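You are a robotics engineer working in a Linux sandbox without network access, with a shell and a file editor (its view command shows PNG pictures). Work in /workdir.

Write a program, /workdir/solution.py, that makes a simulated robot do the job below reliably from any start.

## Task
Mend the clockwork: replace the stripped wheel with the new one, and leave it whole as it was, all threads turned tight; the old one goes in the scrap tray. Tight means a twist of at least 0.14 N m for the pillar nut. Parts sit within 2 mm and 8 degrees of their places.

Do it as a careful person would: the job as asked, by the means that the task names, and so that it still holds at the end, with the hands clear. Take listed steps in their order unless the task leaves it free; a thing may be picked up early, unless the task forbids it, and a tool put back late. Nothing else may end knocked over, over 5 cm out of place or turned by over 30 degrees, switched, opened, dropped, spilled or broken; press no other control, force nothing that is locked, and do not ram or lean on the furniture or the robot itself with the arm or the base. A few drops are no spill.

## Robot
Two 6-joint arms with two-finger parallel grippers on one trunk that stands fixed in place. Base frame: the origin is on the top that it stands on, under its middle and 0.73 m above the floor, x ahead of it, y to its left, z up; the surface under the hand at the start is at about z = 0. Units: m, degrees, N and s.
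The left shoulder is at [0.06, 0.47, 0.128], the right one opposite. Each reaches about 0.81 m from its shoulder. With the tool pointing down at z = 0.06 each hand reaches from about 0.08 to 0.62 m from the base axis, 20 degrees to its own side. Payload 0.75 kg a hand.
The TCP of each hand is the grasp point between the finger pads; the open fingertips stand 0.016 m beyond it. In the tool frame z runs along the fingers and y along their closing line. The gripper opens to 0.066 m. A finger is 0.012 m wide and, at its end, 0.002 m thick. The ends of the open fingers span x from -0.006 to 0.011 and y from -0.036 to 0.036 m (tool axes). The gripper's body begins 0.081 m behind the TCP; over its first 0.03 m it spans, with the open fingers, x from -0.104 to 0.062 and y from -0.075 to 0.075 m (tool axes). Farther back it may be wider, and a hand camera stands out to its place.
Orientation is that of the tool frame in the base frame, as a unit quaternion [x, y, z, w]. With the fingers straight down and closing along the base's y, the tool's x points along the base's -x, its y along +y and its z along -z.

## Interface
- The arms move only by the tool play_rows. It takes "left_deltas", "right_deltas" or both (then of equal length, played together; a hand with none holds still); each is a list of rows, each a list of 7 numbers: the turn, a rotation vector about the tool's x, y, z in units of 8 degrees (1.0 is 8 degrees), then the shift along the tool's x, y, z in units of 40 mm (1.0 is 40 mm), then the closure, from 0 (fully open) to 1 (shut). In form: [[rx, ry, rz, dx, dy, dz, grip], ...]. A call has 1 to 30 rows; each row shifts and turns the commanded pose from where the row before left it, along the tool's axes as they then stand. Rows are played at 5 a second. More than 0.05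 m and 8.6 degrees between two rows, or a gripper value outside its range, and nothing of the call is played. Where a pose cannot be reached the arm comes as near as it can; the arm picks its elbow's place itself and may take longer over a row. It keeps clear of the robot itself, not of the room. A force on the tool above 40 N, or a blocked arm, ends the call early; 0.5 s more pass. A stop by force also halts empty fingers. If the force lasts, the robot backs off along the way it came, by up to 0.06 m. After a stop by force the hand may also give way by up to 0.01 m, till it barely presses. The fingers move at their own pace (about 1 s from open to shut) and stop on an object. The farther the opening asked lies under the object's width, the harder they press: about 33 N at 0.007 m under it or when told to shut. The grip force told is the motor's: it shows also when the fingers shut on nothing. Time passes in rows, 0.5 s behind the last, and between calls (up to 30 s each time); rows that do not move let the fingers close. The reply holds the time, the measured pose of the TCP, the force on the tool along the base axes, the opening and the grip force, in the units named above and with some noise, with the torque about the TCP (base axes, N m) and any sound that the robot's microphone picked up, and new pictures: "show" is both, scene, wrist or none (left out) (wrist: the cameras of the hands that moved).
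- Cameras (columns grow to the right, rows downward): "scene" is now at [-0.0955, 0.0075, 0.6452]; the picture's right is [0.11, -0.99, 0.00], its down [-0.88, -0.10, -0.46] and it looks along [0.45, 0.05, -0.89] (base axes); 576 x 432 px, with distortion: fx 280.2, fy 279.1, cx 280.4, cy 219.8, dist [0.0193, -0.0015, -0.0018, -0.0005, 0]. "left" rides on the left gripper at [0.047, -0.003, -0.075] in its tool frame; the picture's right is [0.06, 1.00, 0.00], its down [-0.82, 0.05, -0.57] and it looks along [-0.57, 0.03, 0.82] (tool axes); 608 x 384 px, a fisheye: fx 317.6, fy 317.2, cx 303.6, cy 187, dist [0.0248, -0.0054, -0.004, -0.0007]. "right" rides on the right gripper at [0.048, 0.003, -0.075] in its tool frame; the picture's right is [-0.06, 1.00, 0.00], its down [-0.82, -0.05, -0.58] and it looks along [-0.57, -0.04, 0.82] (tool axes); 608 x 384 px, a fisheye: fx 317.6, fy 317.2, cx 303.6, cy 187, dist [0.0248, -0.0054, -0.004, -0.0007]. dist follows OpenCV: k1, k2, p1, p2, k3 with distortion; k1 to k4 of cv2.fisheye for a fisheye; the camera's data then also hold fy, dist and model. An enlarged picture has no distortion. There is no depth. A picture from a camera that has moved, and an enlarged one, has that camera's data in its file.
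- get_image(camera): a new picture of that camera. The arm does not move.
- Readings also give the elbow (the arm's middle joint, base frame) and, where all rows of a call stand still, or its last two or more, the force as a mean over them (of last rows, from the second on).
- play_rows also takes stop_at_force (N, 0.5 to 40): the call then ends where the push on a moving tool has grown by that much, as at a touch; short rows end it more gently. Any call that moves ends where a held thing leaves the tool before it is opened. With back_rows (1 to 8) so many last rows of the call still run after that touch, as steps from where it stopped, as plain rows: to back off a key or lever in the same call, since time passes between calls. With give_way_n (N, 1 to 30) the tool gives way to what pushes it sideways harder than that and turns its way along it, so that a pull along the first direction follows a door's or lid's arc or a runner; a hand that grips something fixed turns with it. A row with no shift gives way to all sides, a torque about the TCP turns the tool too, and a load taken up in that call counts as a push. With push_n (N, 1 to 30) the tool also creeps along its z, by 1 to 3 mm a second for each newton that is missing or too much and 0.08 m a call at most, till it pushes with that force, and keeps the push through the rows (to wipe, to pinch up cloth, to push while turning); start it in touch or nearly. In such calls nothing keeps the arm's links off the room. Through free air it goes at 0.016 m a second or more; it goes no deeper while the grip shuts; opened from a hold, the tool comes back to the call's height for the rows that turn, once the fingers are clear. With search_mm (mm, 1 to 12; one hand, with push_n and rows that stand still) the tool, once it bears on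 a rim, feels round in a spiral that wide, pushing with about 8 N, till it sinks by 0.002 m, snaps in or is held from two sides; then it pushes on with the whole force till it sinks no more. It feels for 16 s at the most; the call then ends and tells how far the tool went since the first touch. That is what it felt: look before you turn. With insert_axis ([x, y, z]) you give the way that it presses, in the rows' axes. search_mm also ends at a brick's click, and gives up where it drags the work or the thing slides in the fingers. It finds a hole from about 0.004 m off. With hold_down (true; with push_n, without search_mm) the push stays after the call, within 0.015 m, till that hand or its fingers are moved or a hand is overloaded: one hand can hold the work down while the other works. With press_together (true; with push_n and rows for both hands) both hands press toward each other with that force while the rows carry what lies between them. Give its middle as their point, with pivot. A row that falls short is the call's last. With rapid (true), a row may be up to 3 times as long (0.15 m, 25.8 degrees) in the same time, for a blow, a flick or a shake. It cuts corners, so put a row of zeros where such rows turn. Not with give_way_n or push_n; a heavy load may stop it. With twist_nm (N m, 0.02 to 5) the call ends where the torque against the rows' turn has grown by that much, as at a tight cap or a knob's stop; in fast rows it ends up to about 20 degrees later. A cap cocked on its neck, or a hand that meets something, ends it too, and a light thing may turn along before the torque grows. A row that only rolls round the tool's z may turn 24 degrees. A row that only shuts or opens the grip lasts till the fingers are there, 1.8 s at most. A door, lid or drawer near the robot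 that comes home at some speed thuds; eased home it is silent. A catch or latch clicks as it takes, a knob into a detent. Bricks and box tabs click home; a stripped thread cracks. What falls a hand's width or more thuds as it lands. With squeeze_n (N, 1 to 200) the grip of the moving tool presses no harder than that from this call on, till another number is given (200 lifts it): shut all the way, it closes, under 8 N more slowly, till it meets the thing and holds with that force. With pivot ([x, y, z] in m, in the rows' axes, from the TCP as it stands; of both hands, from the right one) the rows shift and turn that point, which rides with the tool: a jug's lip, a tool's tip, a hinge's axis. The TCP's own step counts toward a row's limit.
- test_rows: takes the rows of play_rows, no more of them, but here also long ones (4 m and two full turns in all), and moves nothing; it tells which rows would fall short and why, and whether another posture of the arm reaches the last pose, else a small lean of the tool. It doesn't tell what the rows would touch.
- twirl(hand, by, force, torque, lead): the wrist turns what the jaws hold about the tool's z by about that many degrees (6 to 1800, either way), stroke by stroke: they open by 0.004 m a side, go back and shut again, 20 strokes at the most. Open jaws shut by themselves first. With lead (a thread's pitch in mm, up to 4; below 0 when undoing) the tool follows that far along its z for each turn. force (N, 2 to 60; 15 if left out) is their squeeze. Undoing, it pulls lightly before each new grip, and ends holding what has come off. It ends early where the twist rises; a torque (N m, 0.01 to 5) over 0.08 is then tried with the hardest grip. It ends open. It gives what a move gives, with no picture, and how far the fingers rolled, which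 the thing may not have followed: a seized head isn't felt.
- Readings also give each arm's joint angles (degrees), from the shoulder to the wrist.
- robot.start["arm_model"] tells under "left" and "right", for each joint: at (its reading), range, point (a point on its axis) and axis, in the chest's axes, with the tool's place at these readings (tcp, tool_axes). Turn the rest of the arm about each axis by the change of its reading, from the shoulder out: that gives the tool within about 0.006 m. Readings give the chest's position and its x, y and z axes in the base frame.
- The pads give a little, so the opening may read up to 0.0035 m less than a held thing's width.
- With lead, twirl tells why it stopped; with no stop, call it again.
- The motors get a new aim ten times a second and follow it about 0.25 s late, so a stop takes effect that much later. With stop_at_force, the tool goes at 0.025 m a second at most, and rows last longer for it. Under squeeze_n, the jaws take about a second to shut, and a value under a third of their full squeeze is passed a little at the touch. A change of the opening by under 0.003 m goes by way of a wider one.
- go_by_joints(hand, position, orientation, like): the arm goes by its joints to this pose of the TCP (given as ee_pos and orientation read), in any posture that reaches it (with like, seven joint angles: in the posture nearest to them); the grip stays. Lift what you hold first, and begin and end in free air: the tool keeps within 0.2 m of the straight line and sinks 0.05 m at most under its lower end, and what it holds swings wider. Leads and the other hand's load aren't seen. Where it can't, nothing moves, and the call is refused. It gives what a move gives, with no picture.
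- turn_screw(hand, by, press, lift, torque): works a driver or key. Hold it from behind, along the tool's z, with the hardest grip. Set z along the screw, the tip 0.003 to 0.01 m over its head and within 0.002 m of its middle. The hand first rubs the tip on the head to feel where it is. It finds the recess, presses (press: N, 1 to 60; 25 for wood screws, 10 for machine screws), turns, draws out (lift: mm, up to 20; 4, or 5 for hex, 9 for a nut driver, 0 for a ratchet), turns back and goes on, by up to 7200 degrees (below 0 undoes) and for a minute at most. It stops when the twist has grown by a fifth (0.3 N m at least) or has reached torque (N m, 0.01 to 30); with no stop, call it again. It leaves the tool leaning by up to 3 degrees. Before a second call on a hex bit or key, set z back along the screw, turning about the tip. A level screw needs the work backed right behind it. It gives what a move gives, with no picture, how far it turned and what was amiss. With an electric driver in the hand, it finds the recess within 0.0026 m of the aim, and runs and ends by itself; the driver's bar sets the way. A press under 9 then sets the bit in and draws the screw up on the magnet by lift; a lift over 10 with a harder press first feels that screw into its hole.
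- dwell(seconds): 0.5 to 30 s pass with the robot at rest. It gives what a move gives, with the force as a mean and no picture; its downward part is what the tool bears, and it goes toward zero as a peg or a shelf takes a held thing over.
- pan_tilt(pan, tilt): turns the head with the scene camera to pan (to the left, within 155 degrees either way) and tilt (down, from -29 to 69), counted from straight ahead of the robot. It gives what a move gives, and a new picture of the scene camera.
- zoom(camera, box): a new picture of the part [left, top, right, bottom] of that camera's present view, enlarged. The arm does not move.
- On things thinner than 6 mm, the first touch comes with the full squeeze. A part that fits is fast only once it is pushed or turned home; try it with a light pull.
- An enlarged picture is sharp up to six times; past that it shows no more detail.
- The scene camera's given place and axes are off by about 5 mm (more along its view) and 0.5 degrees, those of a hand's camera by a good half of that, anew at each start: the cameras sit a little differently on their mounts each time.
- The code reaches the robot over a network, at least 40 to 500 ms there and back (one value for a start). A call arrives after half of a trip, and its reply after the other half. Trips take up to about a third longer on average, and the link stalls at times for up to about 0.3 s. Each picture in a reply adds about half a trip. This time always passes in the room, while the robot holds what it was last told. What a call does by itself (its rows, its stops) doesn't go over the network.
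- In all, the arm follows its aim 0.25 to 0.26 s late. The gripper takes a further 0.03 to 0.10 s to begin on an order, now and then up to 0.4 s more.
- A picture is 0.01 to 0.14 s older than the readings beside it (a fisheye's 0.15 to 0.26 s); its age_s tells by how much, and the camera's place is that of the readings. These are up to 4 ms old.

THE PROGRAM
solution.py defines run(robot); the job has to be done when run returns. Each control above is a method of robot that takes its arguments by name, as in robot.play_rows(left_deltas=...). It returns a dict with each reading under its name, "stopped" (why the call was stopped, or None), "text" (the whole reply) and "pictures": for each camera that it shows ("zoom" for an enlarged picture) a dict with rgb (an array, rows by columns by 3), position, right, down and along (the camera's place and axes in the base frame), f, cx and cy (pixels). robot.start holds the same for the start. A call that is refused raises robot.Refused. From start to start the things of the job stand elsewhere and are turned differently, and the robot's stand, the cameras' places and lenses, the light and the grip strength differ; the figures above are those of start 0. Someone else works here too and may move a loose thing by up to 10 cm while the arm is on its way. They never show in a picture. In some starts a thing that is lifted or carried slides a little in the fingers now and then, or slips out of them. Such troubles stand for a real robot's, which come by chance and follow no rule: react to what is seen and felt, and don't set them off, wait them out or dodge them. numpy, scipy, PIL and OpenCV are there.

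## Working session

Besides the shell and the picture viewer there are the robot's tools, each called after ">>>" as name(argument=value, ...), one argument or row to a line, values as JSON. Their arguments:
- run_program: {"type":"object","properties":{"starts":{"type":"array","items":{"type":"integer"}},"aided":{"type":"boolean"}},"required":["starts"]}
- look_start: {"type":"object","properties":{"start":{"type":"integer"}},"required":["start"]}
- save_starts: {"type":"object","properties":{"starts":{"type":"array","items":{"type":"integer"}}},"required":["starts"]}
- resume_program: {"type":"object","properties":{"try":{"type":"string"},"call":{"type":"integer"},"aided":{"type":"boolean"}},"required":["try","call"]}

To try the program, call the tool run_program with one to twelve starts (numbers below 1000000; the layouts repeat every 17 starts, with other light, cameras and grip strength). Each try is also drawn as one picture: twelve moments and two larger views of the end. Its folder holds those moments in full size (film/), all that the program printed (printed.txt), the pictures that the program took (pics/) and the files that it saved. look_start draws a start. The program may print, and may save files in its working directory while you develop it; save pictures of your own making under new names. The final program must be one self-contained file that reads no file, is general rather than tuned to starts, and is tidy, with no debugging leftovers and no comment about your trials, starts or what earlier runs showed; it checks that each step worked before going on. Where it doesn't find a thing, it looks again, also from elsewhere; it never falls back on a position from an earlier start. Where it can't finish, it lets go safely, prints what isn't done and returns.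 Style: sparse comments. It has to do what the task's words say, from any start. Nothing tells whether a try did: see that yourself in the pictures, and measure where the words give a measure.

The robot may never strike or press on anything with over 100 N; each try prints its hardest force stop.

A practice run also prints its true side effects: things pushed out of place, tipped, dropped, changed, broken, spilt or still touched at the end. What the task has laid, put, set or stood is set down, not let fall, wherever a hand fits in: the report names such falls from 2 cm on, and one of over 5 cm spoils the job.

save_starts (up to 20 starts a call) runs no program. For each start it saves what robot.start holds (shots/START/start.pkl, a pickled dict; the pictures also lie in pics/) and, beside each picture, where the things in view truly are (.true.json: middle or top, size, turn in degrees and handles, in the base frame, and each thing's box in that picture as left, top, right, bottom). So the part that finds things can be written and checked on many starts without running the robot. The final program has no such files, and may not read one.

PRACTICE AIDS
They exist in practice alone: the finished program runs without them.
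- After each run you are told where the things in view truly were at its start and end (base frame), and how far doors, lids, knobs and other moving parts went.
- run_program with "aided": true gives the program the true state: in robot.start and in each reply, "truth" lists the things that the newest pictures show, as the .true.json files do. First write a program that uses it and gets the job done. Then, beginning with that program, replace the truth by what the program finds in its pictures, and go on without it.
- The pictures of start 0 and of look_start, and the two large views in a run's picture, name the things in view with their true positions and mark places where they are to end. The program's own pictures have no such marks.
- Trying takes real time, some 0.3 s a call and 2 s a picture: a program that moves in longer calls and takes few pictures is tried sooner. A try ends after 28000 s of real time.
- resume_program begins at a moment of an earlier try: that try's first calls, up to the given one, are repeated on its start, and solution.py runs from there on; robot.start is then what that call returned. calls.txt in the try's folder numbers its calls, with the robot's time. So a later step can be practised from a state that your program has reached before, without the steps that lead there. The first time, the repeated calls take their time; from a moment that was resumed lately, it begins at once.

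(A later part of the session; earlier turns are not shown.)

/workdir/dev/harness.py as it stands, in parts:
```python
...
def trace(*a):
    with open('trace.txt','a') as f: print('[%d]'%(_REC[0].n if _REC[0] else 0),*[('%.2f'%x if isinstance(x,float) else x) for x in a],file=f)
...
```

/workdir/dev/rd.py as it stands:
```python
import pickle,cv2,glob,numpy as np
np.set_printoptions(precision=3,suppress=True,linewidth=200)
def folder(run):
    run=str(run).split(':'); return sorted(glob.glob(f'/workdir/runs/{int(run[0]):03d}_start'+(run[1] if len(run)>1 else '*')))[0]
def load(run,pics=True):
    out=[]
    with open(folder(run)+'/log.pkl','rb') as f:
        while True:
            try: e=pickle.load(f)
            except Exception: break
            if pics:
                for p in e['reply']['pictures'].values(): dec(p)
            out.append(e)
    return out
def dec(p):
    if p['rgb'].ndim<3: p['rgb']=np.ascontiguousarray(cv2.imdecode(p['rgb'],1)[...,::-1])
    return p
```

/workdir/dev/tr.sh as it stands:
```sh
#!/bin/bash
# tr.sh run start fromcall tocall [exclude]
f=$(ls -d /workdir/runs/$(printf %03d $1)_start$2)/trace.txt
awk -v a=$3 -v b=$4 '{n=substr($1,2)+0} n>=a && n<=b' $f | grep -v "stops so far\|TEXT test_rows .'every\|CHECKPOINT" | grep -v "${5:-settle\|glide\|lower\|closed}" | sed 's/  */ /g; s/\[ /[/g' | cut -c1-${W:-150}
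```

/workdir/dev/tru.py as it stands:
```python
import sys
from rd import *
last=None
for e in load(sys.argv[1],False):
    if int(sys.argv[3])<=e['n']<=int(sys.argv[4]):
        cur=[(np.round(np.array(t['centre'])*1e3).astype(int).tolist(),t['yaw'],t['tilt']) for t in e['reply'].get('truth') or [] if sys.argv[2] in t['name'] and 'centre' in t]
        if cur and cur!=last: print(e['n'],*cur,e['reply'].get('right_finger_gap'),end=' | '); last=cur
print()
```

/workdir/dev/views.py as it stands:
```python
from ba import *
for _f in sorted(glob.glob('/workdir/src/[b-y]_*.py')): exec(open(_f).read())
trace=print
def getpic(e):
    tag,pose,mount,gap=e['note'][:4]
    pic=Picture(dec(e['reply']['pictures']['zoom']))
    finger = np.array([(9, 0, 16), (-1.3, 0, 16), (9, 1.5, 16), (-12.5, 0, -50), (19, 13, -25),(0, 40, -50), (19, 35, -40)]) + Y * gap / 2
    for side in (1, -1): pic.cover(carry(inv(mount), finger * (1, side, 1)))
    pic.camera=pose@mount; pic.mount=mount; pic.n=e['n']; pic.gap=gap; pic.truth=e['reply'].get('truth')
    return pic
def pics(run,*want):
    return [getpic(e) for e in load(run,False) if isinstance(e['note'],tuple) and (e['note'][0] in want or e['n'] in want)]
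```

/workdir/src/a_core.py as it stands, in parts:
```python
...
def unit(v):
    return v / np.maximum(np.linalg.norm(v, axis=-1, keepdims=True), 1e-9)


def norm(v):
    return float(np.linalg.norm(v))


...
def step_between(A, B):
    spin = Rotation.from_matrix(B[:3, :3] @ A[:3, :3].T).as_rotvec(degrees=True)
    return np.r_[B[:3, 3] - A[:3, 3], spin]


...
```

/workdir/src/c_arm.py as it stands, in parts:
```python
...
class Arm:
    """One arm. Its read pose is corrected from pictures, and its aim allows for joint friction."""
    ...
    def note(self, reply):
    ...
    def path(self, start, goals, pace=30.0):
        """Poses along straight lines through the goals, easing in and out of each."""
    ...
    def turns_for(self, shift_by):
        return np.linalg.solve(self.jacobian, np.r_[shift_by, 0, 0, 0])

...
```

```bash
cd /workdir/dev; W=190 ./tr.sh 28 80 311 368 "TRUE|oblong|true|settle|lower|test_rows" | head -50; python3 - <<'E'
from rd import *
L=load('28:80',False)
for e in L:
    if e['n']>345 and 'right_joint angles' in e['reply'] and e['name']!='zoom': print(e['n'],e['name'],e['reply']['right_joint angles'],e['reply']['right_ee_pos'])
    if e['n']>372: break
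E
```

```text
[311] true [168. 28. 69.] 22
[311] hunt bridge [204.67 -86.9 12. ] 0.03 [209.8 -89.81 46.87] 101.89 -69.28
[311] === STEP 8 take bridge
[312] easiest 0 [171.68 28.77 108. ] 90.00 0.00 99.01
[314] glide [171.59 24.87 101.82] 89.81 [0.25 -1. 0.43 0.09 -0.8 -0.54] [1. 1. -1. -1. 1. -1.]
[315] true [168. 28. 69.] 22
[315] hunt bridge [171.68 25.17 66.84] 0.49 [171.21 25.01 68.1 ] 21.77 23.04
[316] easiest 0 [187.78 47.2 73.08] 86.10 21.77 55.25
[318] glide [192.91 40.09 105.85] 85.82 [-0.27 -1.62 1.44 -0.07 -0.91 -0.59] [-1. 1. -1. 1. 1. 1.]
[319] see bridge 0.73 [-0.42 0.78 -0.34 -0.01 -0.16 -0.22] [178.2 63.27 57.56] 21.63 -4.12
[319] settle [-0.72 9.61 -20.03 -0.91 -0.58 0.37] 9.64 [-0.07 -1.86 1.22 -0.05 -0.96 -0.63] -2.20
[320] TEXT play_rows ['right hand out of reach, approached as far as the arm can: row 3 (row 3: the arm is stretched; short by 0.004 m and 0.0 degrees)'] None
[321] glide [129.75 -289.92 332.67] 70.98 [-0.76 0.5 -0.33 -0.39 0.21 -0.22] [1. -1. -1. -1. 1. 1.]
[322] glide [175.3 111.4 127. ] -90.15 [0.31 -0.42 -0.73 -0.1 -0.21 0.11] [1. 1. -1. 1. -1. -1.]
[323] fix 0.38 [1.42 -0.25 0.43 -0.57 3.24 2.63]
[324] easiest 0 [174.01 24.59 108. ] -20.00 0.00 104.80
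[326] glide [177.34 30.53 101.22] -20.20 [0.38 -0.64 -0.71 0.17 -0.3 0.44] [1. 1. -1. 1. 1. 1.]
[327] true [168. 28. 69.] 22
[327] hunt bridge [170.62 25.82 67.74] 0.60 [171.82 25.28 69.41] 20.79 24.12
[328] easiest 5 [188.14 40.4 75.85] -93.68 20.79 58.50
[330] glide [199.25 40.24 108.72] -94.05 [-0.36 -1.51 -0.03 0.47 0.06 -0.27] [-1. 1. -1. 1. 1. -1.]
[331] see bridge 0.74 [-1.51 1.06 -2.01 0.09 0.78 -0.08] [177.78 63.86 57.39] 21.47 -3.76
[331] settle [-7.94 3.27 -21.92 0.36 0.82 0.19] 8.58 [-0.04 -1.23 0.03 0.22 -0.13 0.08] -1.00
[332] settle [-1. -0.13 -21.3 0.19 0.06 -0.16] 1.01 [0.01 -1.21 -0.06 0.2 -0.01 0.13] -1.20
[333] settle [-0.55 -1.59 -6.17 -0.04 0.03 -0.09] 1.68 [0.01 -1.12 -0.12 0.3 -0.04 0.09] 3.20
[334] settle [-0.67 -0.9 -1.86 -0.16 -0.05 -0.25] 1.13 [0.01 -1.04 -0.12 0.4 -0.03 -0.02] 2.60
[335] see bridge 0.68 [-0.13 -0.13 0.17 -0.29 0.83 -0.25] [177.66 63.72 57.56] 22.34 -4.13
[336] settle [-5.49 -3.05 -8.47 -0.46 0.77 -0.5 ] 6.28 [0.01 -1.04 -0.12 0.4 -0.03 -0.02] 2.70
[337] settle [-0.2 0.26 -9.31 0.08 -0.03 -0.2 ] 0.32 [0.04 -1.04 -0.12 0.35 -0.07 -0.04] -0.10
[338] settle [1.46 0.11 -2.26 0.18 -0.29 0.31] 1.47 [0.04 -1.02 -0.12 0.27 -0.12 0.07] 3.90
[339] settle [0.42 0.15 -0.11 -0. -0.12 0.24] 0.44 [0.04 -1.04 -0.12 0.22 -0.14 0.17] 1.60
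[340] lower [0.4 -0.37 -2.99 -0.16 -0.11 0.24] 2.50 3.11 1.20
[341] lower [0.35 -0.45 -1.26 -0.12 -0.04 0.05] 2.50 1.73 3.00
[342] lower [0.32 -0.63 1.14 -0.12 -0.03 0.03] 2.50 2.40 3.60
[343] lower [0.41 -1.21 3.35 -0.13 -0.02 0. ] 2.50 2.22 2.80
[345] closed bridge 24.40
[350] held bridge 0.73 [-0.68 0.39 -0.07 -0.39 -0.19 0.26] 0.74 [-0.67 0.38 -0.15 -0.66 -0.09 0.25] 24.40
[350] === STEP 9 put_away bridge
[351] easiest 0 [302.21 26.13 11.38] -89.70 0.23 22.76
[352] glide [298.97 26.27 60.65] -90.12 [-0.26 -0.56 -0.04 -0.16 -0.01 0.46] [1. 1. 1. -1. -1. 1.]
[353] held bridge 0.76 [0.05 -0.04 0.08 -0.17 -0.07 -0.09] 0.76 [0.02 -0.05 0.19 -0.18 -0.15 -0.11] 24.40
[353] bare [-0.13 -0.12 -0.11 -0.11 -0.1 -0.1 -0.1 ] 297
[353] settle [3.2 0.1 -42.16 1.12 0.17 0.32] 3.21 [0. -1.09 -0.25 0.06 -0.01 0.16] 2.90
[354] settle [0.18 -0.26 -25.61 0.03 0.59 -0.24] 0.31 [0. -1.09 -0.25 0.08 0.02 0.07] 2.60
[355] settle [0.13 -1.33 -8.39 -1.03 0.2 0. ] 1.34 [0. -1.11 -0.25 0.12 0.03 0.07] 1.00
[356] settle [0.2 0.42 -2.25 0.09 0.4 -0.17] 0.46 [0. -1.11 -0.22 0.04 -0. 0.1 ] 1.90
[357] settle [0.22 -0.9 1.15 -0.24 0.41 -0.11] 0.92 [0. -1.11 -0.22 0.06 0.04 0.06] 0.90
[358] lower [0.23 -0.81 -4.55 -0.25 0.41 -0.44] 2.50 1.30 4.00
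[359] lower [0.25 -0.83 -4.56 -0.33 0.33 -0.44] 2.50 -0.01 9.80
[359] set down bridge [297.56 49.47 4.87]
346 play_rows [68.9, -28.3, 0.0, 96.2, 1.4, 110.8, 0.9] [0.1248, -0.2887, 0.3336]
347 play_rows [68.9, -28.3, 0.0, 96.2, 1.4, 110.8, 0.9] [0.1248, -0.2888, 0.3336]
348 play_rows [68.9, -28.3, 0.0, 96.2, 1.4, 110.9, 0.9] [0.1248, -0.2888, 0.3336]
349 play_rows [68.9, -28.3, 0.0, 96.2, 1.4, 110.9, 0.9] [0.1248, -0.2888, 0.3336]
352 play_rows [68.9, -28.3, 0.0, 96.2, 1.4, 110.9, 0.9] [0.1248, -0.2889, 0.3336]
354 play_rows [68.9, -28.3, 0.0, 96.2, 1.4, 110.9, 0.9] [0.1249, -0.2889, 0.3336]
355 play_rows [68.9, -28.4, 0.0, 96.2, 1.4, 110.9, 0.9] [0.1249, -0.2889, 0.3337]
356 play_rows [68.9, -28.4, 0.0, 96.2, 1.4, 110.9, 0.9] [0.1249, -0.2889, 0.3337]
357 play_rows [68.9, -28.4, 0.0, 96.2, 1.4, 110.9, 0.9] [0.1249, -0.2889, 0.3337]
358 play_rows [68.9, -28.4, 0.0, 96.2, 1.4, 110.9, 0.9] [0.1249, -0.2889, 0.3337]
359 play_rows [68.9, -28.4, 0.0, 96.2, 1.4, 110.9, 0.9] [0.1249, -0.289, 0.3337]
360 play_rows [68.9, -28.4, 0.0, 96.2, 1.4, 110.9, 0.9] [0.1249, -0.289, 0.3337]
361 play_rows [68.9, -28.4, 0.0, 96.2, 1.4, 110.9, 0.9] [0.1249, -0.289, 0.3337]
362 play_rows [68.9, -28.4, 0.0, 96.2, 1.4, 110.9, 0.9] [0.1249, -0.289, 0.3337]
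364 play_rows [76.5, 27.2, 0.0, 75.4, 1.0, 75.9, -11.1] [0.1703, 0.0055, 0.1024]
365 play_rows [76.5, 27.5, 0.0, 75.4, 1.0, 76.3, -11.2] [0.1698, 0.004, 0.0995]
367 play_rows [76.6, 32.3, 0.0, 66.4, 1.2, 80.3, -11.0] [0.1745, 0.0276, 0.1053]
368 play_rows [76.6, 32.3, 0.0, 66.4, 1.2, 80.3, -11.0] [0.1743, 0.0276, 0.1051]
370 play_rows [76.6, 33.8, 0.0, 63.4, 1.3, 82.3, -11.0] [0.1751, 0.0327, 0.1069]
371 play_rows [76.6, 33.9, 0.0, 63.1, 1.3, 82.5, -11.0] [0.1751, 0.0332, 0.1072]
372 play_rows [76.6, 34.0, 0.0, 63.1, 1.3, 82.5, -11.0] [0.1753, 0.0335, 0.107]
373 play_rows [76.6, 34.0, 0.0, 63.1, 1.3, 82.5, -11.0] [0.1753, 0.0336, 0.1071]
```

```bash
cd /workdir/dev; W=170 ./tr.sh 28 75 660 720 "true|settle|lower|test_rows|TRUE (pillar|escape|blue|scrap|fourth|train)" | head -50; python3 tru.py 28:75 "brass frame" 600 932 | head -20
```

```text
[660] fix 0.66 [0.65 0.28 -2.45 0.08 0.07 0.04]
[660] see new wheel 0.00 [-0. 0. 0. 0. -0. -45.] [173.06 -141.21 0. ] 0.00 176.90
[660] TROUBLE the new wheel is not where it should be
[660] TRUE new wheel [174. -178. 17.] [-13. 47.] 22.00 37
[660] TRUE fourth wheel [188. -84. 35.] [12. 58.] -80.00 9
[660] TRUE escape wheel [188. -103. 32.] [10. 55.] -62.00 9
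[660] TRUE blue anchor [195. -116. 30.] [8. 52.] -61.00 7
[660] TRUE train bridge [273. -87. 2.] [0. 3.] 97.00 0
[660] TRUE pillar nut [241. 55. 5.] [0. 9.] 135.00 0
[660] TRUE pillar nut [224. -83. 5.] [0. 9.] -24.00 0
[660] TRUE stripped wheel [171. -69. 38.] [14. 61.] -65.00 8
[660] TRUE arbor block [31. -171. 9.] [0. 18.] -85.00 0
[660] TRUE scrap tray [76. 292. 11.] [0. 22.] -98.00 0
[662] glide [133.15 -304.59 333.23] 67.53 [1.83 0.38 -2.03 -0.86 1.23 3.19] [-1. -1. -1. 1. 1. 1.]
[665] oblong frame 0.52 [178.14 -54.44 -5.87] 24.23 4.57
[666] oblong frame 0.51 [178.12 -54.44 -5.87] 24.26 4.57
[667] oblong block 0.89 [36.42 -161.28 0.62] -174.68 0.07
[668] oblong scrap tray 0.66 [77.53 303.4 -0.89] 172.24 0.64
[669] true [174. -178. 17.] 37
[669] hunt new wheel [172.95 -4.88 40. ] 0.84 [179.41 -166.38 19.11] 37.18 -179.12
[669] === STEP 20 take new wheel
[670] easiest 0 [180.36 -163.35 108. ] 90.00 0.00 104.80
[672] glide [181.93 -150.1 97.66] 93.23 [0.63 -0.17 0.2 -1.18 0.82 1.57] [1. 1. -1. 1. -1. -1.]
[673] true [174. -178. 17.] 37
[673] hunt new wheel [180.36 -166.95 16.99] 0.81 [180.7 -165.22 26.2 ] 38.32 170.29
[674] easiest 15 [168.76 -163.18 45.05] 170.29 18.00 20.75
[676] glide [154.63 -151.74 99.23] 169.27 [0.63 0.01 0.16 -0.29 1.37 1.18] [-1. 1. 1. -1. -1. 1.]
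[677] see new wheel 0.65 [1.99 1.83 3. -0.16 -2.45 -1.82] [195.31 -165.54 13. ] 40.75 102.02
[677] settle [6.93 -7.21 -27.28 0.32 1.74 -0.44] 10.00 [0.47 -0.44 0.06 -0.67 1.25 1.3 ] 3.20
[678] settle [-1.96 0.81 -27.18 -0.18 0.38 0.04] 2.12 [0.44 -0.4 -0.03 -0.47 1.4 1.14] 0.80
[679] settle [-0.69 0.15 -8.46 -0.09 0.07 0.29] 0.70 [0.44 -0.43 -0.12 -0.3 1.47 0.9 ] 3.50
[680] settle [-0.5 -0.59 -1.1 -0.06 0.01 -0.03] 0.77 [0.44 -0.43 -0.11 -0.22 1.47 0.82] 4.20
[681] see new wheel 0.69 [0.24 4.3 -2.26 -0.27 0.12 0.23] [195.56 -161.25 10.74] 40.69 102.31
[682] settle [7.66 2.41 -21.77 0.05 0. -0.11] 8.03 [0.44 -0.43 -0.11 -0.22 1.47 0.82] 3.50
[683] settle [0.72 2.09 -18.96 0.72 -0.31 -0.14] 2.21 [0.41 -0.52 -0.14 -0.28 1.42 0.9 ] -1.10
[684] settle [0.28 -1.32 -4.11 0.08 -0.13 -0.08] 1.35 [0.41 -0.55 -0.04 -0.29 1.29 0.87] 2.90
[685] settle [-0.11 -1.21 -1.08 -0.47 0.08 -0.22] 1.22 [0.41 -0.55 0. -0.32 1.31 0.93] 0.60
[686] settle [0.37 1. -0.66 0.02 0.03 0.22] 1.06 [0.41 -0.55 0. -0.33 1.24 0.87] -0.50
[687] settle [-0.22 0.84 -0.93 -0.05 0.26 0.08] 0.87 [0.41 -0.55 0. -0.26 1.18 0.78] 0.30
[688] lower [-0.02 -1.06 -2.54 -0.29 0.66 0.08] 2.50 4.40 3.30
[689] lower [-0.12 -1.76 0.6 -0.42 0.44 0.04] 2.50 3.14 3.30
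[691] closed new wheel 3.60
[694] held new wheel 0.66 [0.28 0.25 1.17 0.56 1.91 3.38] 0.67 [0.28 0.21 1.37 0.71 2.14 3.43] 3.60
[694] === STEP 21 put_away new wheel
[695] easiest 4 [62.71 -210.06 51.68] 62.98 24.10 40.00
[696] glide [54.09 -206.15 122.47] 61.32 [1.15 0.07 -0.56 0.91 1.84 0.49] [-1. 1. 1. -1. -1. 1.]
[697] held new wheel 0.67 [0.16 -0.08 0.14 0.16 0.26 0.22] 0.68 [0.1 -0.13 0.25 0.36 0.21 0.26] 3.60
[697] see block 0.31 [8.08 6.81 4.9 0.48 -0.12 1.04] [44.5 -154.47 4.9 ] 0.50 -173.64
[697] TROUBLE the block is not where it should be
[697] TRUE new wheel [58. -227. 79.] [55. 102.] -89.00 10
600 ([172, -68, 40], -64.0, 9) 0.0244 | 632 ([172, -68, 41], -64.0, 8) 0.0244 | 633 ([171, -68, 42], -65.0, 7) 0.0244 | 634 ([171, -69, 40], -65.0, 8) 0.0244 | 
```

```bash
cd /workdir/dev; W=170 ./tr.sh 28 75 553 612 "true|settle|test_rows|TRUE (pillar|escape|blue|scrap|fourth|new|arbor|strip)" | head -50; python3 tru.py 28:75 "brass frame" 550 600; python3 tru.py 28:75 "train bridge" 550 600;  python3 tru.py 28:75 "stripped wheel" 550 600; python3 - <<'E'
from rd import *
L=load('28:75',False)
for e in L:
    if (553<e['n']<562 or 584<e['n']<596) and e['name']=='play_rows': print(e['n'],e['reply']['right_ee_pos'],e['reply']['right_ft_force'],e['reply']['right_wrist_torque'],e['reply']['right_orientation'])
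E
```

```text
[553] fix 0.68 [0.21 0.01 -0.16 0.11 0.03 -0.07]
[554] closed bridge 24.40
[557] held bridge 0.65 [-0.3 -0.23 -0.3 -0.14 -1.19 -0.02] 0.66 [-0.32 -0.23 -0.34 -0.21 -1.46 -0.03] 24.40
[557] fix 0.64 [0.02 -0.07 -0.1 -0. 0.4 0.31]
[557] free by 3.09
[560] === DROP bridge [167.06 36.68 70.45] [-8.28 -39.1 70.45]
[562] TROUBLE dropped
[562] TRUE new wheel [167. -152. 21.] [0. 41.] -49.00 0
[562] TRUE fourth wheel [180. 44. 40.] [19. 61.] -90.00 0
[562] TRUE escape wheel [171. 26. 40.] [19. 61.] -90.00 1
[562] TRUE blue anchor [173. 11. 40.] [19. 61.] -90.00 1
[562] TRUE train bridge [162. 26. 57.] [55. 59.] -90.00 1
[562] TRUE pillar nut [235. 59. 5.] [0. 9.] 139.00 0
[562] TRUE pillar nut [224. -83. 5.] [0. 9.] -25.00 0
[562] TRUE stripped wheel [171. 65. 40.] [19. 61.] -90.00 0
[562] TRUE arbor block [31. -171. 9.] [0. 18.] -85.00 0
[562] TRUE scrap tray [76. 292. 11.] [0. 22.] -98.00 0
[564] glide [141.16 -295.58 318.13] 68.06 [0.93 0.54 -1.67 -0.49 1.33 1.21] [-1. -1. -1. 1. 1. -1.]
[567] oblong frame 0.46 [174.82 75.86 -0.6 ] 0.67 0.39
[568] oblong frame 0.46 [174.79 75.85 -0.53] 0.66 0.37
[569] oblong block 0.89 [36.42 -161.28 0.62] -174.68 0.07
[570] oblong scrap tray 0.65 [77.6 303.52 -1.1 ] 172.25 0.62
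[571] fell back 0.58
[571] === STEP 16 take_off bridge
[572] easiest 0 [179.74 58.97 69.1 ] 90.84 0.97 66.56
[574] glide [170.47 59.7 100.45] 91.74 [0.05 -0.48 0.45 0.04 -0.07 -0.08] [1. 1. -1. -1. 1. -1.]
[575] fix 0.66 [0.1 -0.29 0.31 0.39 -0.12 -0.16]
[575] settle [9.12 -0.41 -17.63 -0.47 0.61 -0.74] 9.13 [0.01 -0.79 0.65 -0.14 0.02 0.48] -1.50
[576] settle [1.86 -0.22 -17.84 -0.82 0.36 -0.5 ] 1.87 [-0.07 -0.79 0.65 -0.08 -0. 0.54] -0.50
[577] settle [-0.43 -1.29 -5. -0.02 0.68 0.15] 1.36 [-0.07 -0.76 0.65 -0.09 0.11 0.5 ] 1.90
[578] settle [-0.1 -1.64 -4.76 -0.26 0.57 -0.02] 1.65 [-0.07 -0.76 0.84 -0.12 0.01 0.5 ] 2.50
[579] settle [-0.47 -0.15 -0.23 0.06 0.74 -0.06] 0.49 [-0.07 -0.76 0.87 -0.08 -0.01 0.5 ] 2.10
[580] fix 0.64 [0.03 0.01 -0.21 -0.02 0.02 -0.12]
[581] settle [-0.57 -0.21 -13.82 0.08 0.72 0.06] 0.60 [-0.07 -0.76 0.87 -0.08 -0.01 0.5 ] 2.80
[582] settle [0.25 -0.32 -4.57 -0.24 0.55 -0.22] 0.41 [-0.07 -0.76 0.98 -0.1 -0.12 0.52] 1.80
[583] settle [-0.58 0.25 0.95 -0.01 0.77 0.22] 0.63 [-0.07 -0.71 0.91 -0.04 0.06 0.44] 1.00
[584] fix 0.61 [0.01 0.23 -0.28 -0.11 -0.07 0.09]
[585] closed bridge 24.40
[588] held bridge 0.49 [-0.2 -0.54 -0.74 0.09 -1.64 0.45] 0.63 [-0.18 -0.33 -1.81 -0.2 -3.49 0.18] 24.40
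[588] fix 0.63 [-0.03 -0.01 0.19 -0.09 0.01 0.05]
[588] free by 3.49
[593] held bridge 0.16 [0.37 0.04 0.03 0. -0.12 -0.71] 0.35 [0.2 -0.24 -5.9 0.01 -20.71 0.27] 24.40
[593] === STEP 17 put_away bridge
[594] easiest 29 [257.98 -165.26 12.06] -89.70 24.39 24.89
[595] glide [255.67 -183.51 58.96] -88.00 [-0.35 -0.83 0.83 -1.8 0.17 1.74] [1. 1. 1. 1. -1. -1.]
[596] held bridge 0.36 [-0.21 0.51 0.28 -0. -0.82 -0.69] 0.77 [2.4 0.56 -3.25 0.3 -14.87 -1.04] 24.40
[596] bare [-0.25 -0.24 -0.24 -0.22 -0.21 -0.2 0.19] 953
[596] settle [2.4 18.17 -37.77 15.55 0.7 -2.72] 18.33 [-0.09 -1.11 0.68 -0.52 0.19 0.92] 3.90
[597] settle [7.02 -2.93 -38.14 -0.57 -2.02 -1.21] 7.61 [-0.11 -1.11 0.65 -0.76 0.01 1.16] 3.70
[598] settle [0.74 -2.25 -39.01 -0.63 -0.61 -0.05] 2.37 [-0.11 -1.16 0.65 -1. -0.11 1.3 ] -1.70
550 ([171, 65, 43], -90.0, 0) 0.0398 | 595 ([172, -68, 40], -64.0, 9) 0.0244 | 
550 ([163, 25, 57], -90.0, 1) 0.0398 | 555 ([162, 25, 59], -90.0, 1) 0.0244 | 556 ([162, 25, 60], -90.0, 1) 0.0244 | 558 ([162, 25, 69], -90.0, 1) 0.0244 | 559 ([162, 25, 69], -90.0, 2) 0.0244 | 560 ([162, 25, 70], -90.0, 2) 0.0244 | 561 ([162, 26, 57], -90.0, 1) 0.0334 | 585 ([163, 26, 57], -90.0, 1) 0.0244 | 586 ([163, 25, 59], -91.0, 2) 0.0244 | 587 ([163, 25, 59], -91.0, 3) 0.0244 | 589 ([162, 25, 64], -91.0, 7) 0.0244 | 590 ([162, 25, 67], -90.0, 12) 0.0244 | 591 ([162, 23, 74], -90.0, 23) 0.0244 | 592 ([162, 22, 76], -90.0, 27) 0.0244 | 594 ([162, 22, 77], -90.0, 27) None | 595 ([261, -172, 42], 92.0, 17) 0.0244 | 596 ([261, -172, 41], 92.0, 17) None | 597 ([257, -151, 48], 89.0, 7) 0.0244 | 598 ([264, -152, 49], 88.0, 6) 0.0244 | 599 ([263, -153, 32], 88.0, 7) 0.0244 | 600 ([263, -153, 17], 88.0, 7) 0.0244 | 
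550 ([171, 64, 40], -90.0, 0) 0.0398 | 554 ([171, 65, 40], -90.0, 0) 0.0244 | 585 ([171, 65, 40], -90.0, 1) 0.0244 | 586 ([171, 64, 40], -90.0, 0) 0.0244 | 591 ([171, 65, 40], -90.0, 0) 0.0244 | 595 ([172, -68, 38], -63.0, 9) 0.0244 | 
554 [0.1719, 0.0444, 0.0736] [-1.0, -5.3, 0.4] [0.05, -0.05, -0.01] [-0.67, 0.741, 0.023, -0.019]
555 [0.1719, 0.0438, 0.0754] [-0.6, -0.2, -4.9] [0.19, -0.11, 0.09] [-0.67, 0.741, 0.022, -0.02]
556 [0.1719, 0.0441, 0.0768] [0.2, 1.2, -5.5] [0.16, -0.1, 0.11] [-0.669, 0.742, 0.022, -0.02]
558 [0.1717, 0.0441, 0.0855] [0.4, -0.6, -5.7] [0.13, -0.08, 0.11] [-0.669, 0.742, 0.021, -0.022]
559 [0.1715, 0.0438, 0.087] [1.2, 1.4, -4.9] [0.21, -0.08, 0.11] [-0.669, 0.743, 0.021, -0.022]
560 [0.1715, 0.0438, 0.0874] [0.4, 1.5, -4.7] [0.24, -0.07, 0.11] [-0.668, 0.743, 0.021, -0.022]
561 [0.1715, 0.0425, 0.0876] [0.6, 1.5, -4.0] [0.09, -0.06, 0.11] [-0.667, 0.744, 0.019, -0.025]
585 [0.1722, 0.0446, 0.0708] [-0.7, -5.0, 1.7] [0.0, -0.04, 0.02] [-0.671, 0.741, 0.02, -0.021]
586 [0.1718, 0.0439, 0.0737] [0.1, -1.4, -4.9] [0.2, -0.01, 0.11] [-0.669, 0.743, 0.019, -0.024]
587 [0.1718, 0.0439, 0.0741] [1.5, 4.6, -4.3] [0.22, 0.04, 0.11] [-0.669, 0.743, 0.019, -0.024]
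589 [0.1718, 0.0438, 0.0799] [0.1, 2.4, -6.7] [0.23, 0.01, 0.07] [-0.669, 0.743, 0.017, -0.026]
590 [0.1717, 0.043, 0.0846] [-0.1, -1.8, -5.0] [0.21, 0.02, 0.05] [-0.669, 0.742, 0.015, -0.028]
591 [0.1711, 0.0401, 0.0952] [-0.2, -5.9, -6.8] [0.22, 0.02, 0.12] [-0.67, 0.742, 0.009, -0.035]
592 [0.1712, 0.0384, 0.0993] [-0.8, -8.7, -7.6] [0.24, 0.0, 0.08] [-0.669, 0.742, 0.005, -0.039]
595 [0.2507, -0.1965, 0.0639] [0.5, 1.5, 3.9] [-0.11, 0.08, 0.01] [0.726, 0.65, 0.146, -0.171]
```

```bash
cd /workdir/dev; W=250 ./tr.sh 28 80 362 368 "TRUE|oblong|true|settle|lower" | head -14
```

```text
[363] see bridge 0.78 [-0.22 0.99 -4.95 -0.12 0.33 0.54] [297.34 50.46 -0.08] 0.44 0.98
[363] === STEP 10 check_train bridge
[364] glide [173.75 3.26 101.35] 90.40 [-0.17 0.56 -0.16 -0. 0.11 -0.45] [1. 1. 1. 1. -1. -1.]
[366] fix 0.67 [-0.12 0.2 0.52 -0.05 -0.08 -0.14]
[366] see anchor 0.78 [0.13 -0.06 0.03 -0.78 -0.49 1.33] [177.44 3.81 19.23] 0.92 1.03
[366] off [0.13 -0.06 0.03] 0.92 1.34
[367] glide [177.75 25.64 104.74] 90.00 [-0.12 0.49 -0.09 0.16 0.15 -0. ] [1. 1. 1. 1. -1. -1.]
```

```bash
cd /workdir/dev; cat > bl.py <<'E'
from rd import *
import sys,re,os
for d in sorted(glob.glob('/workdir/runs/0'+sys.argv[1]+'_*')):
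    b=os.path.basename(d); run='%d:%s'%(int(b[:3]),b[9:])
    if not os.path.exists(d+'/trace.txt'): continue
    T=open(d+'/trace.txt').read()
    spans=re.findall(r'\[(\d+)\] === STEP \d+ take_off bridge\n(?:(?!===).*\n)*?\[(\d+)\] closed bridge(?:.*\n)*?\[(\d+)\] ===',T)
    if not spans: continue
    L={e['n']:e for e in load(run,False)}; out=[]
    for _,a,z in spans:
        ts=[t for n in range(int(a),int(z)+1) for t in L[n]['reply'].get('truth') or [] if t['name']=='train bridge' and 'centre' in t]
        if ts: out.append('%d'%max(t['tilt'] for t in ts)); y=ts[0]['centre'][1]
    print(run,'y=%d'%(y*1e3+39),*out,end=' | ')
E
python3 bl.py "2[1-8]"; echo; W=250 ./tr.sh 28 80 368 372 "TRUE|oblong|true|settle|lower" | head -8
```

```text
21:31 y=-85 1 | 21:35 y=-85 2 | 21:36 y=-35 2 | 22:37 y=15 2 | 22:38 y=-85 2 | 22:39 y=-34 1 | 22:45 y=65 2 | 23:40 y=15 3 | 23:41 y=65 2 | 23:42 y=15 3 | 23:43 y=-35 2 | 24:44 y=15 2 | 24:46 y=65 3 | 24:47 y=65 1 | 24:48 y=-84 1 | 24:49 y=-35 2 | 24:50 y=-35 2 | 24:54 y=15 2 | 24:62 y=65 2 | 25:47 y=65 3 | 25:51 y=-35 2 | 25:52 y=-85 2 | 25:53 y=-35 3 | 26:55 y=-85 2 | 26:56 y=-34 2 | 26:57 y=15 2 | 26:64 y=66 2 | 27:58 y=65 2 | 27:59 y=15 4 | 27:60 y=-35 3 | 27:61 y=15 3 | 27:63 y=65 2 | 27:65 y=-85 1 | 27:66 y=-35 2 | 27:67 y=-35 3 | 28:68 y=-35 2 3 2 2 2 2 3 3 2 1 1 3 | 28:72 y=-85 1 2 2 2 7 12 2 2 | 28:75 y=65 1 10 2 2 27 | 28:80 y=65 2 2 | 
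[369] fix 0.70 [0.21 -0.02 -0.12 0.01 0.07 0.03]
[369] see escape wheel 0.60 [-0.07 0.16 0.08 0.6 0.36 0.04] [175.09 23.09 19.28] 0.70 -0.26
[369] off [-0.07 0.16 0.08] 0.70 0.04
[370] TEXT play_rows ['right hand out of reach, approached as far as the arm can: row 4 (row 4: the arm would meet the other arm; short by 0.006 m and 0.0 degrees)'] None
[370] TROUBLE the right arm is at the end of its reach
[370] TRUE new wheel [84. -22. 21.] [0. 41.] -6.00 0
[370] TRUE fourth wheel [181. 44. 40.] [19. 61.] -92.00 1
[370] TRUE escape wheel [172. 26. 40.] [19. 61.] -90.00 1
```

```bash
cd /workdir/dev; cat > bl2.py <<'E'
from rd import *
import sys,re
for a in sys.argv[1:]:
    run,k=a.rsplit(':',1); T=open(folder(run)+'/trace.txt').read()
    _,a,z=re.findall(r'\[(\d+)\] === STEP \d+ take_off bridge\n(?:(?!===).*\n)*?\[(\d+)\] closed bridge(?:.*\n)*?\[(\d+)\] ===',T)[int(k)]
    L={e['n']:e for e in load(run,False)}; print(run,k); p0=None
    for n in range(int(a)-2,int(z)+1):
        r=L[n]['reply']
        if L[n]['name']!='play_rows': continue
        t=[t for t in r.get('truth') or [] if t['name']=='train bridge' and 'centre' in t]
        p=np.array(r['right_ee_pos'])*1e3; p0=p if p0 is None else p0
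        print('  ',n,(p-p0).round(1),r['right_ft_force'],t and (t[0]['centre'][2],t[0]['yaw'],t[0]['tilt']))
E
python3 bl2.py 28:75:1 28:75:2 28:72:4 28:72:5 27:59:0 28:68:1; grep -h -A0 "free by" ../runs/02[3-8]*/trace.txt | wc -l;  for f in ../runs/02[3-8]*/trace.txt; do grep -B2 "free by" $f | grep -A2 "held bridge" | grep -v fix | grep -v -e '--' | paste - - | awk '{gsub(/[][]/," "); printf "%s/%s ", $9, $NF}'; done
```

```text
28:75 1
   262 [0. 0. 0.] [1.1, 6.1, 3.2] (0.057, -90.0, 1)
   264 [-0.2  0.1 -0.7] [1.2, 3.2, 2.5] (0.057, -90.0, 1)
   265 [-0.2 -0.4  1.9] [-0.8, -3.9, -5.1] (0.06, -90.0, 1)
   266 [-0.3 -0.4  2.5] [-0.3, -2.6, -6.3] (0.06, -90.0, 1)
   268 [-0.5 -0.5 10. ] [0.2, -0.3, -5.6] (0.067, -90.0, 1)
   269 [-0.6 -0.5 12.8] [-0.3, -2.9, -5.0] (0.069, -90.0, 3)
   270 [-1.3 -1.9 23.9] [-0.1, -4.1, -4.9] (0.078, -89.0, 10)
   271 [-1.8 -4.  26.7] [-1.2, -4.2, -5.0] (0.081, -89.0, 9)
28:75 2
   341 [0. 0. 0.] [-2.3, -8.2, 0.4] (0.057, -90.0, 1)
   343 [-0.3  0.  -1.4] [-2.6, -11.8, -0.3] (0.057, -90.0, 1)
   344 [-0.1 -0.5  2.2] [0.1, -2.2, -4.1] (0.061, -90.0, 1)
   345 [-0.1 -0.4  2.5] [0.9, 4.2, -2.8] (0.061, -90.0, 1)
   347 [-0.1  0.  15.8] [-1.0, -6.3, -4.4] (0.074, -90.0, 1)
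   348 [-0.4 -0.3 30. ] [-1.1, -4.3, -4.6] (0.089, -90.0, 2)
28:72 4
   696 [0. 0. 0.] [0.1, 3.5, 1.0] (0.057, -90.0, 1)
   698 [ 0.1  0.  -0.4] [1.4, 4.1, 3.6] (0.057, -90.0, 1)
   699 [-0.3 -0.3  2.8] [1.4, 1.6, -6.6] (0.06, -90.0, 1)
   700 [-0.4 -0.3  4.4] [1.3, 2.3, -6.3] (0.062, -90.0, 1)
   702 [-0.4 -0.7 14.9] [0.4, 1.5, -5.4] (0.071, -90.0, 4)
   703 [-0.7 -2.1 29.1] [-1.5, 0.0, -5.0] (0.084, -90.0, 7)
28:72 5
   770 [0. 0. 0.] [2.3, 3.8, 0.3] (0.057, -90.0, 1)
   772 [-0.5 -0.1 -0.1] [1.1, 3.0, 1.6] (0.057, -90.0, 1)
   773 [-0.4 -0.8  3.2] [0.5, 1.3, -5.7] (0.06, -90.0, 1)
   774 [-0.2 -0.9  4. ] [2.3, 0.7, -5.6] (0.061, -90.0, 1)
   776 [-0.4 -1.  14.1] [0.4, 2.9, -5.7] (0.069, -90.0, 6)
   777 [-0.7 -1.3 15.4] [1.7, 1.9, -6.7] (0.07, -90.0, 7)
   778 [-1.  -2.9 29.1] [0.6, -1.0, -4.8] (0.082, -89.0, 12)
27:59 0
   218 [0. 0. 0.] [0.7, 2.1, 0.6] (0.057, -90.0, 1)
   220 [-0.8  0.4  0. ] [1.0, 5.1, 1.9] (0.057, -90.0, 1)
   221 [-0.9 -0.5  2.3] [0.0, 0.0, -5.1] (0.06, -90.0, 1)
   222 [-0.7 -0.6  4.5] [0.0, 0.1, -5.8] (0.062, -90.0, 1)
   224 [-0.8 -1.5 13.5] [0.0, 0.1, -4.6] (0.071, -90.0, 2)
   225 [-1.2 -2.3 17.4] [0.6, 0.7, -3.9] (0.075, -90.0, 2)
   226 [-1.2 -3.  29.7] [0.5, 0.4, -4.7] (0.088, -90.0, 3)
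   227 [-1.8 -4.9 32.3] [0.1, -1.2, -3.2] (0.091, -90.0, 4)
28:68 1
   227 [0. 0. 0.] [-0.6, 0.2, -0.4] (0.057, -90.0, 1)
   229 [-0.5 -0.5  0.1] [-0.2, -2.9, 0.2] (0.057, -90.0, 1)
   230 [-0.6 -0.8  3.7] [0.7, 0.0, -5.4] (0.061, -90.0, 1)
   231 [-0.9 -0.2  5.3] [0.9, 2.1, -5.0] (0.063, -90.0, 2)
   233 [-1.3 -1.5 15.1] [-0.3, 0.3, -4.9] (0.072, -90.0, 2)
   234 [-1.8 -3.3 16.3] [0.4, 0.1, -5.2] (0.074, -90.0, 2)
   235 [-2.2 -3.8 30.2] [-0.4, 0.8, -5.4] (0.088, -90.0, 3)
565
0.22/4.26 0.43/5.30 0.19/3.67 0.03/4.37 0.34/5.04 0.22/3.61 0.1/1.27 -0.11/3.71 0.21/5.52 0.23/3.98 -0.04/4.28 -0.14/3.67 0.04/4.60 0.31/5.96 0.31/3.95 0.36/5.36 0.16/3.55 0.29/4.84 0.17/5.27 0.35/5.90 0.4/6.04 0.03/5.54 -1.21/3.82 0.08/4.41 0.25/3.11 0.39/4.26 0.32/5.61 0.38/7.56 0.3/5.78 0.1/5.03 0.14/5.04 0.25/5.05 0.23/5.64 0.35/5.11 -0.52/6.35 -0.21/6.35 0.02/6.37 -0.38/6.08 -0.38/4.96 -0.2/7.09 -0.48/5.76 0.13/5.33 -0.44/5.50 -0.04/5.00 -0.46/5.15 0.09/6.73 -0.31/5.43 -0.15/4.88 -0.46/4.13 -1.8/5.65 0.28/6.27 -1.1/3.41 0.24/3.46 -1.19/3.09 -1.64/3.49 0.09/6.12 0.74/7.20 
```

```bash
cd /workdir/dev; cat > up.py <<'E'
from views import *
import sys,re
np.set_printoptions(precision=2)
for run in sys.argv[1:]:
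    L={e['n']:e for e in load(run,False)}
    class RB: start=L[0]['reply']
    a=Arm(RB,'right'); T=open(folder(run)+'/trace.txt').read(); D=[];P=[]
    for n,e in L.items():
        r=e['args'].get('right_deltas')
        if e['name']!='play_rows' or not r or len(r)<6 or e['args'].get('rapid'): continue
        r=np.array(r); s=np.linalg.norm(r[2,3:6])*40
        m=n-1
        while 'right_ee_pos' not in L[m]['reply']: m-=1
        a.note(L[m]['reply']); d=a.read[:3,:3]@r[2,3:6]*40
        if d[2]<0.995*s or s<2.4 or np.abs(r[2,:3]).max()>1e-4: continue
        h=s*(len(r)-1)
        if h<17.5: continue
        want=a.turns_for(h*Z); A=a.read; J=a.jacobian; a.note(e['reply']); st=step_between(A,a.read)
        D.append((want-np.linalg.solve(J,st))*np.sign(want)); P.append([h-st[2],st[:2]@unit(A[:2,3]-a.shoulder[:2])])
    print(run,len(D),np.median(D,0),np.std(D,0)[[1,2,4]],np.median(P,0),np.sign(want)[[1,2,4]])
E
python3 up.py 28:75 28:72 28:68 27:59 27:61 27:66 24:44 24:46 24:48 23:40 23:41
```

```text
28:75 16 [-0.    0.38  0.31  0.    0.06  0.07] [0.27 0.26 0.24] [ 4.5  -1.91] [-1. -1. -1.]
28:72 35 [0.01 0.18 0.15 0.01 0.09 0.01] [0.22 0.22 0.26] [ 1.7  -0.91] [-1. -1.  1.]
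28:68 37 [-0.01  0.34 -0.02  0.01  0.03  0.06] [0.22 0.2  0.24] [ 1.9  -0.06] [-1. -1.  1.]
27:59 36 [-0.01  0.26  0.12 -0.04  0.02 -0.03] [0.34 0.28 0.24] [ 2.8  -0.78] [-1. -1.  1.]
27:61 30 [-0.02  0.13  0.15 -0.02  0.02 -0.01] [0.29 0.23 0.22] [ 2.   -0.63] [-1. -1.  1.]
27:66 34 [-0.    0.06  0.13 -0.01  0.02 -0.07] [0.22 0.24 0.24] [ 1.1  -0.77] [-1. -1.  1.]
24:44 24 [-0.01  0.31 -0.05 -0.05 -0.02  0.01] [0.37 0.24 0.24] [ 2.35 -0.21] [-1. -1.  1.]
24:46 24 [ 0.02  0.43  0.03  0.03 -0.07 -0.1 ] [0.29 0.25 0.2 ] [ 3.35 -0.55] [-1. -1.  1.]
24:48 24 [-0.01 -0.02  0.09 -0.01  0.03 -0.  ] [0.33 0.22 0.22] [ 0.9  -0.61] [-1. -1.  1.]
23:40 24 [-0.01  0.32  0.04 -0.03  0.1  -0.05] [0.34 0.28 0.26] [ 2.8  -0.21] [-1. -1.  1.]
23:41 24 [-0.01  0.49  0.08  0.   -0.08 -0.05] [0.29 0.32 0.3 ] [ 4.5 -1.5] [-1. -1.  1.]
```

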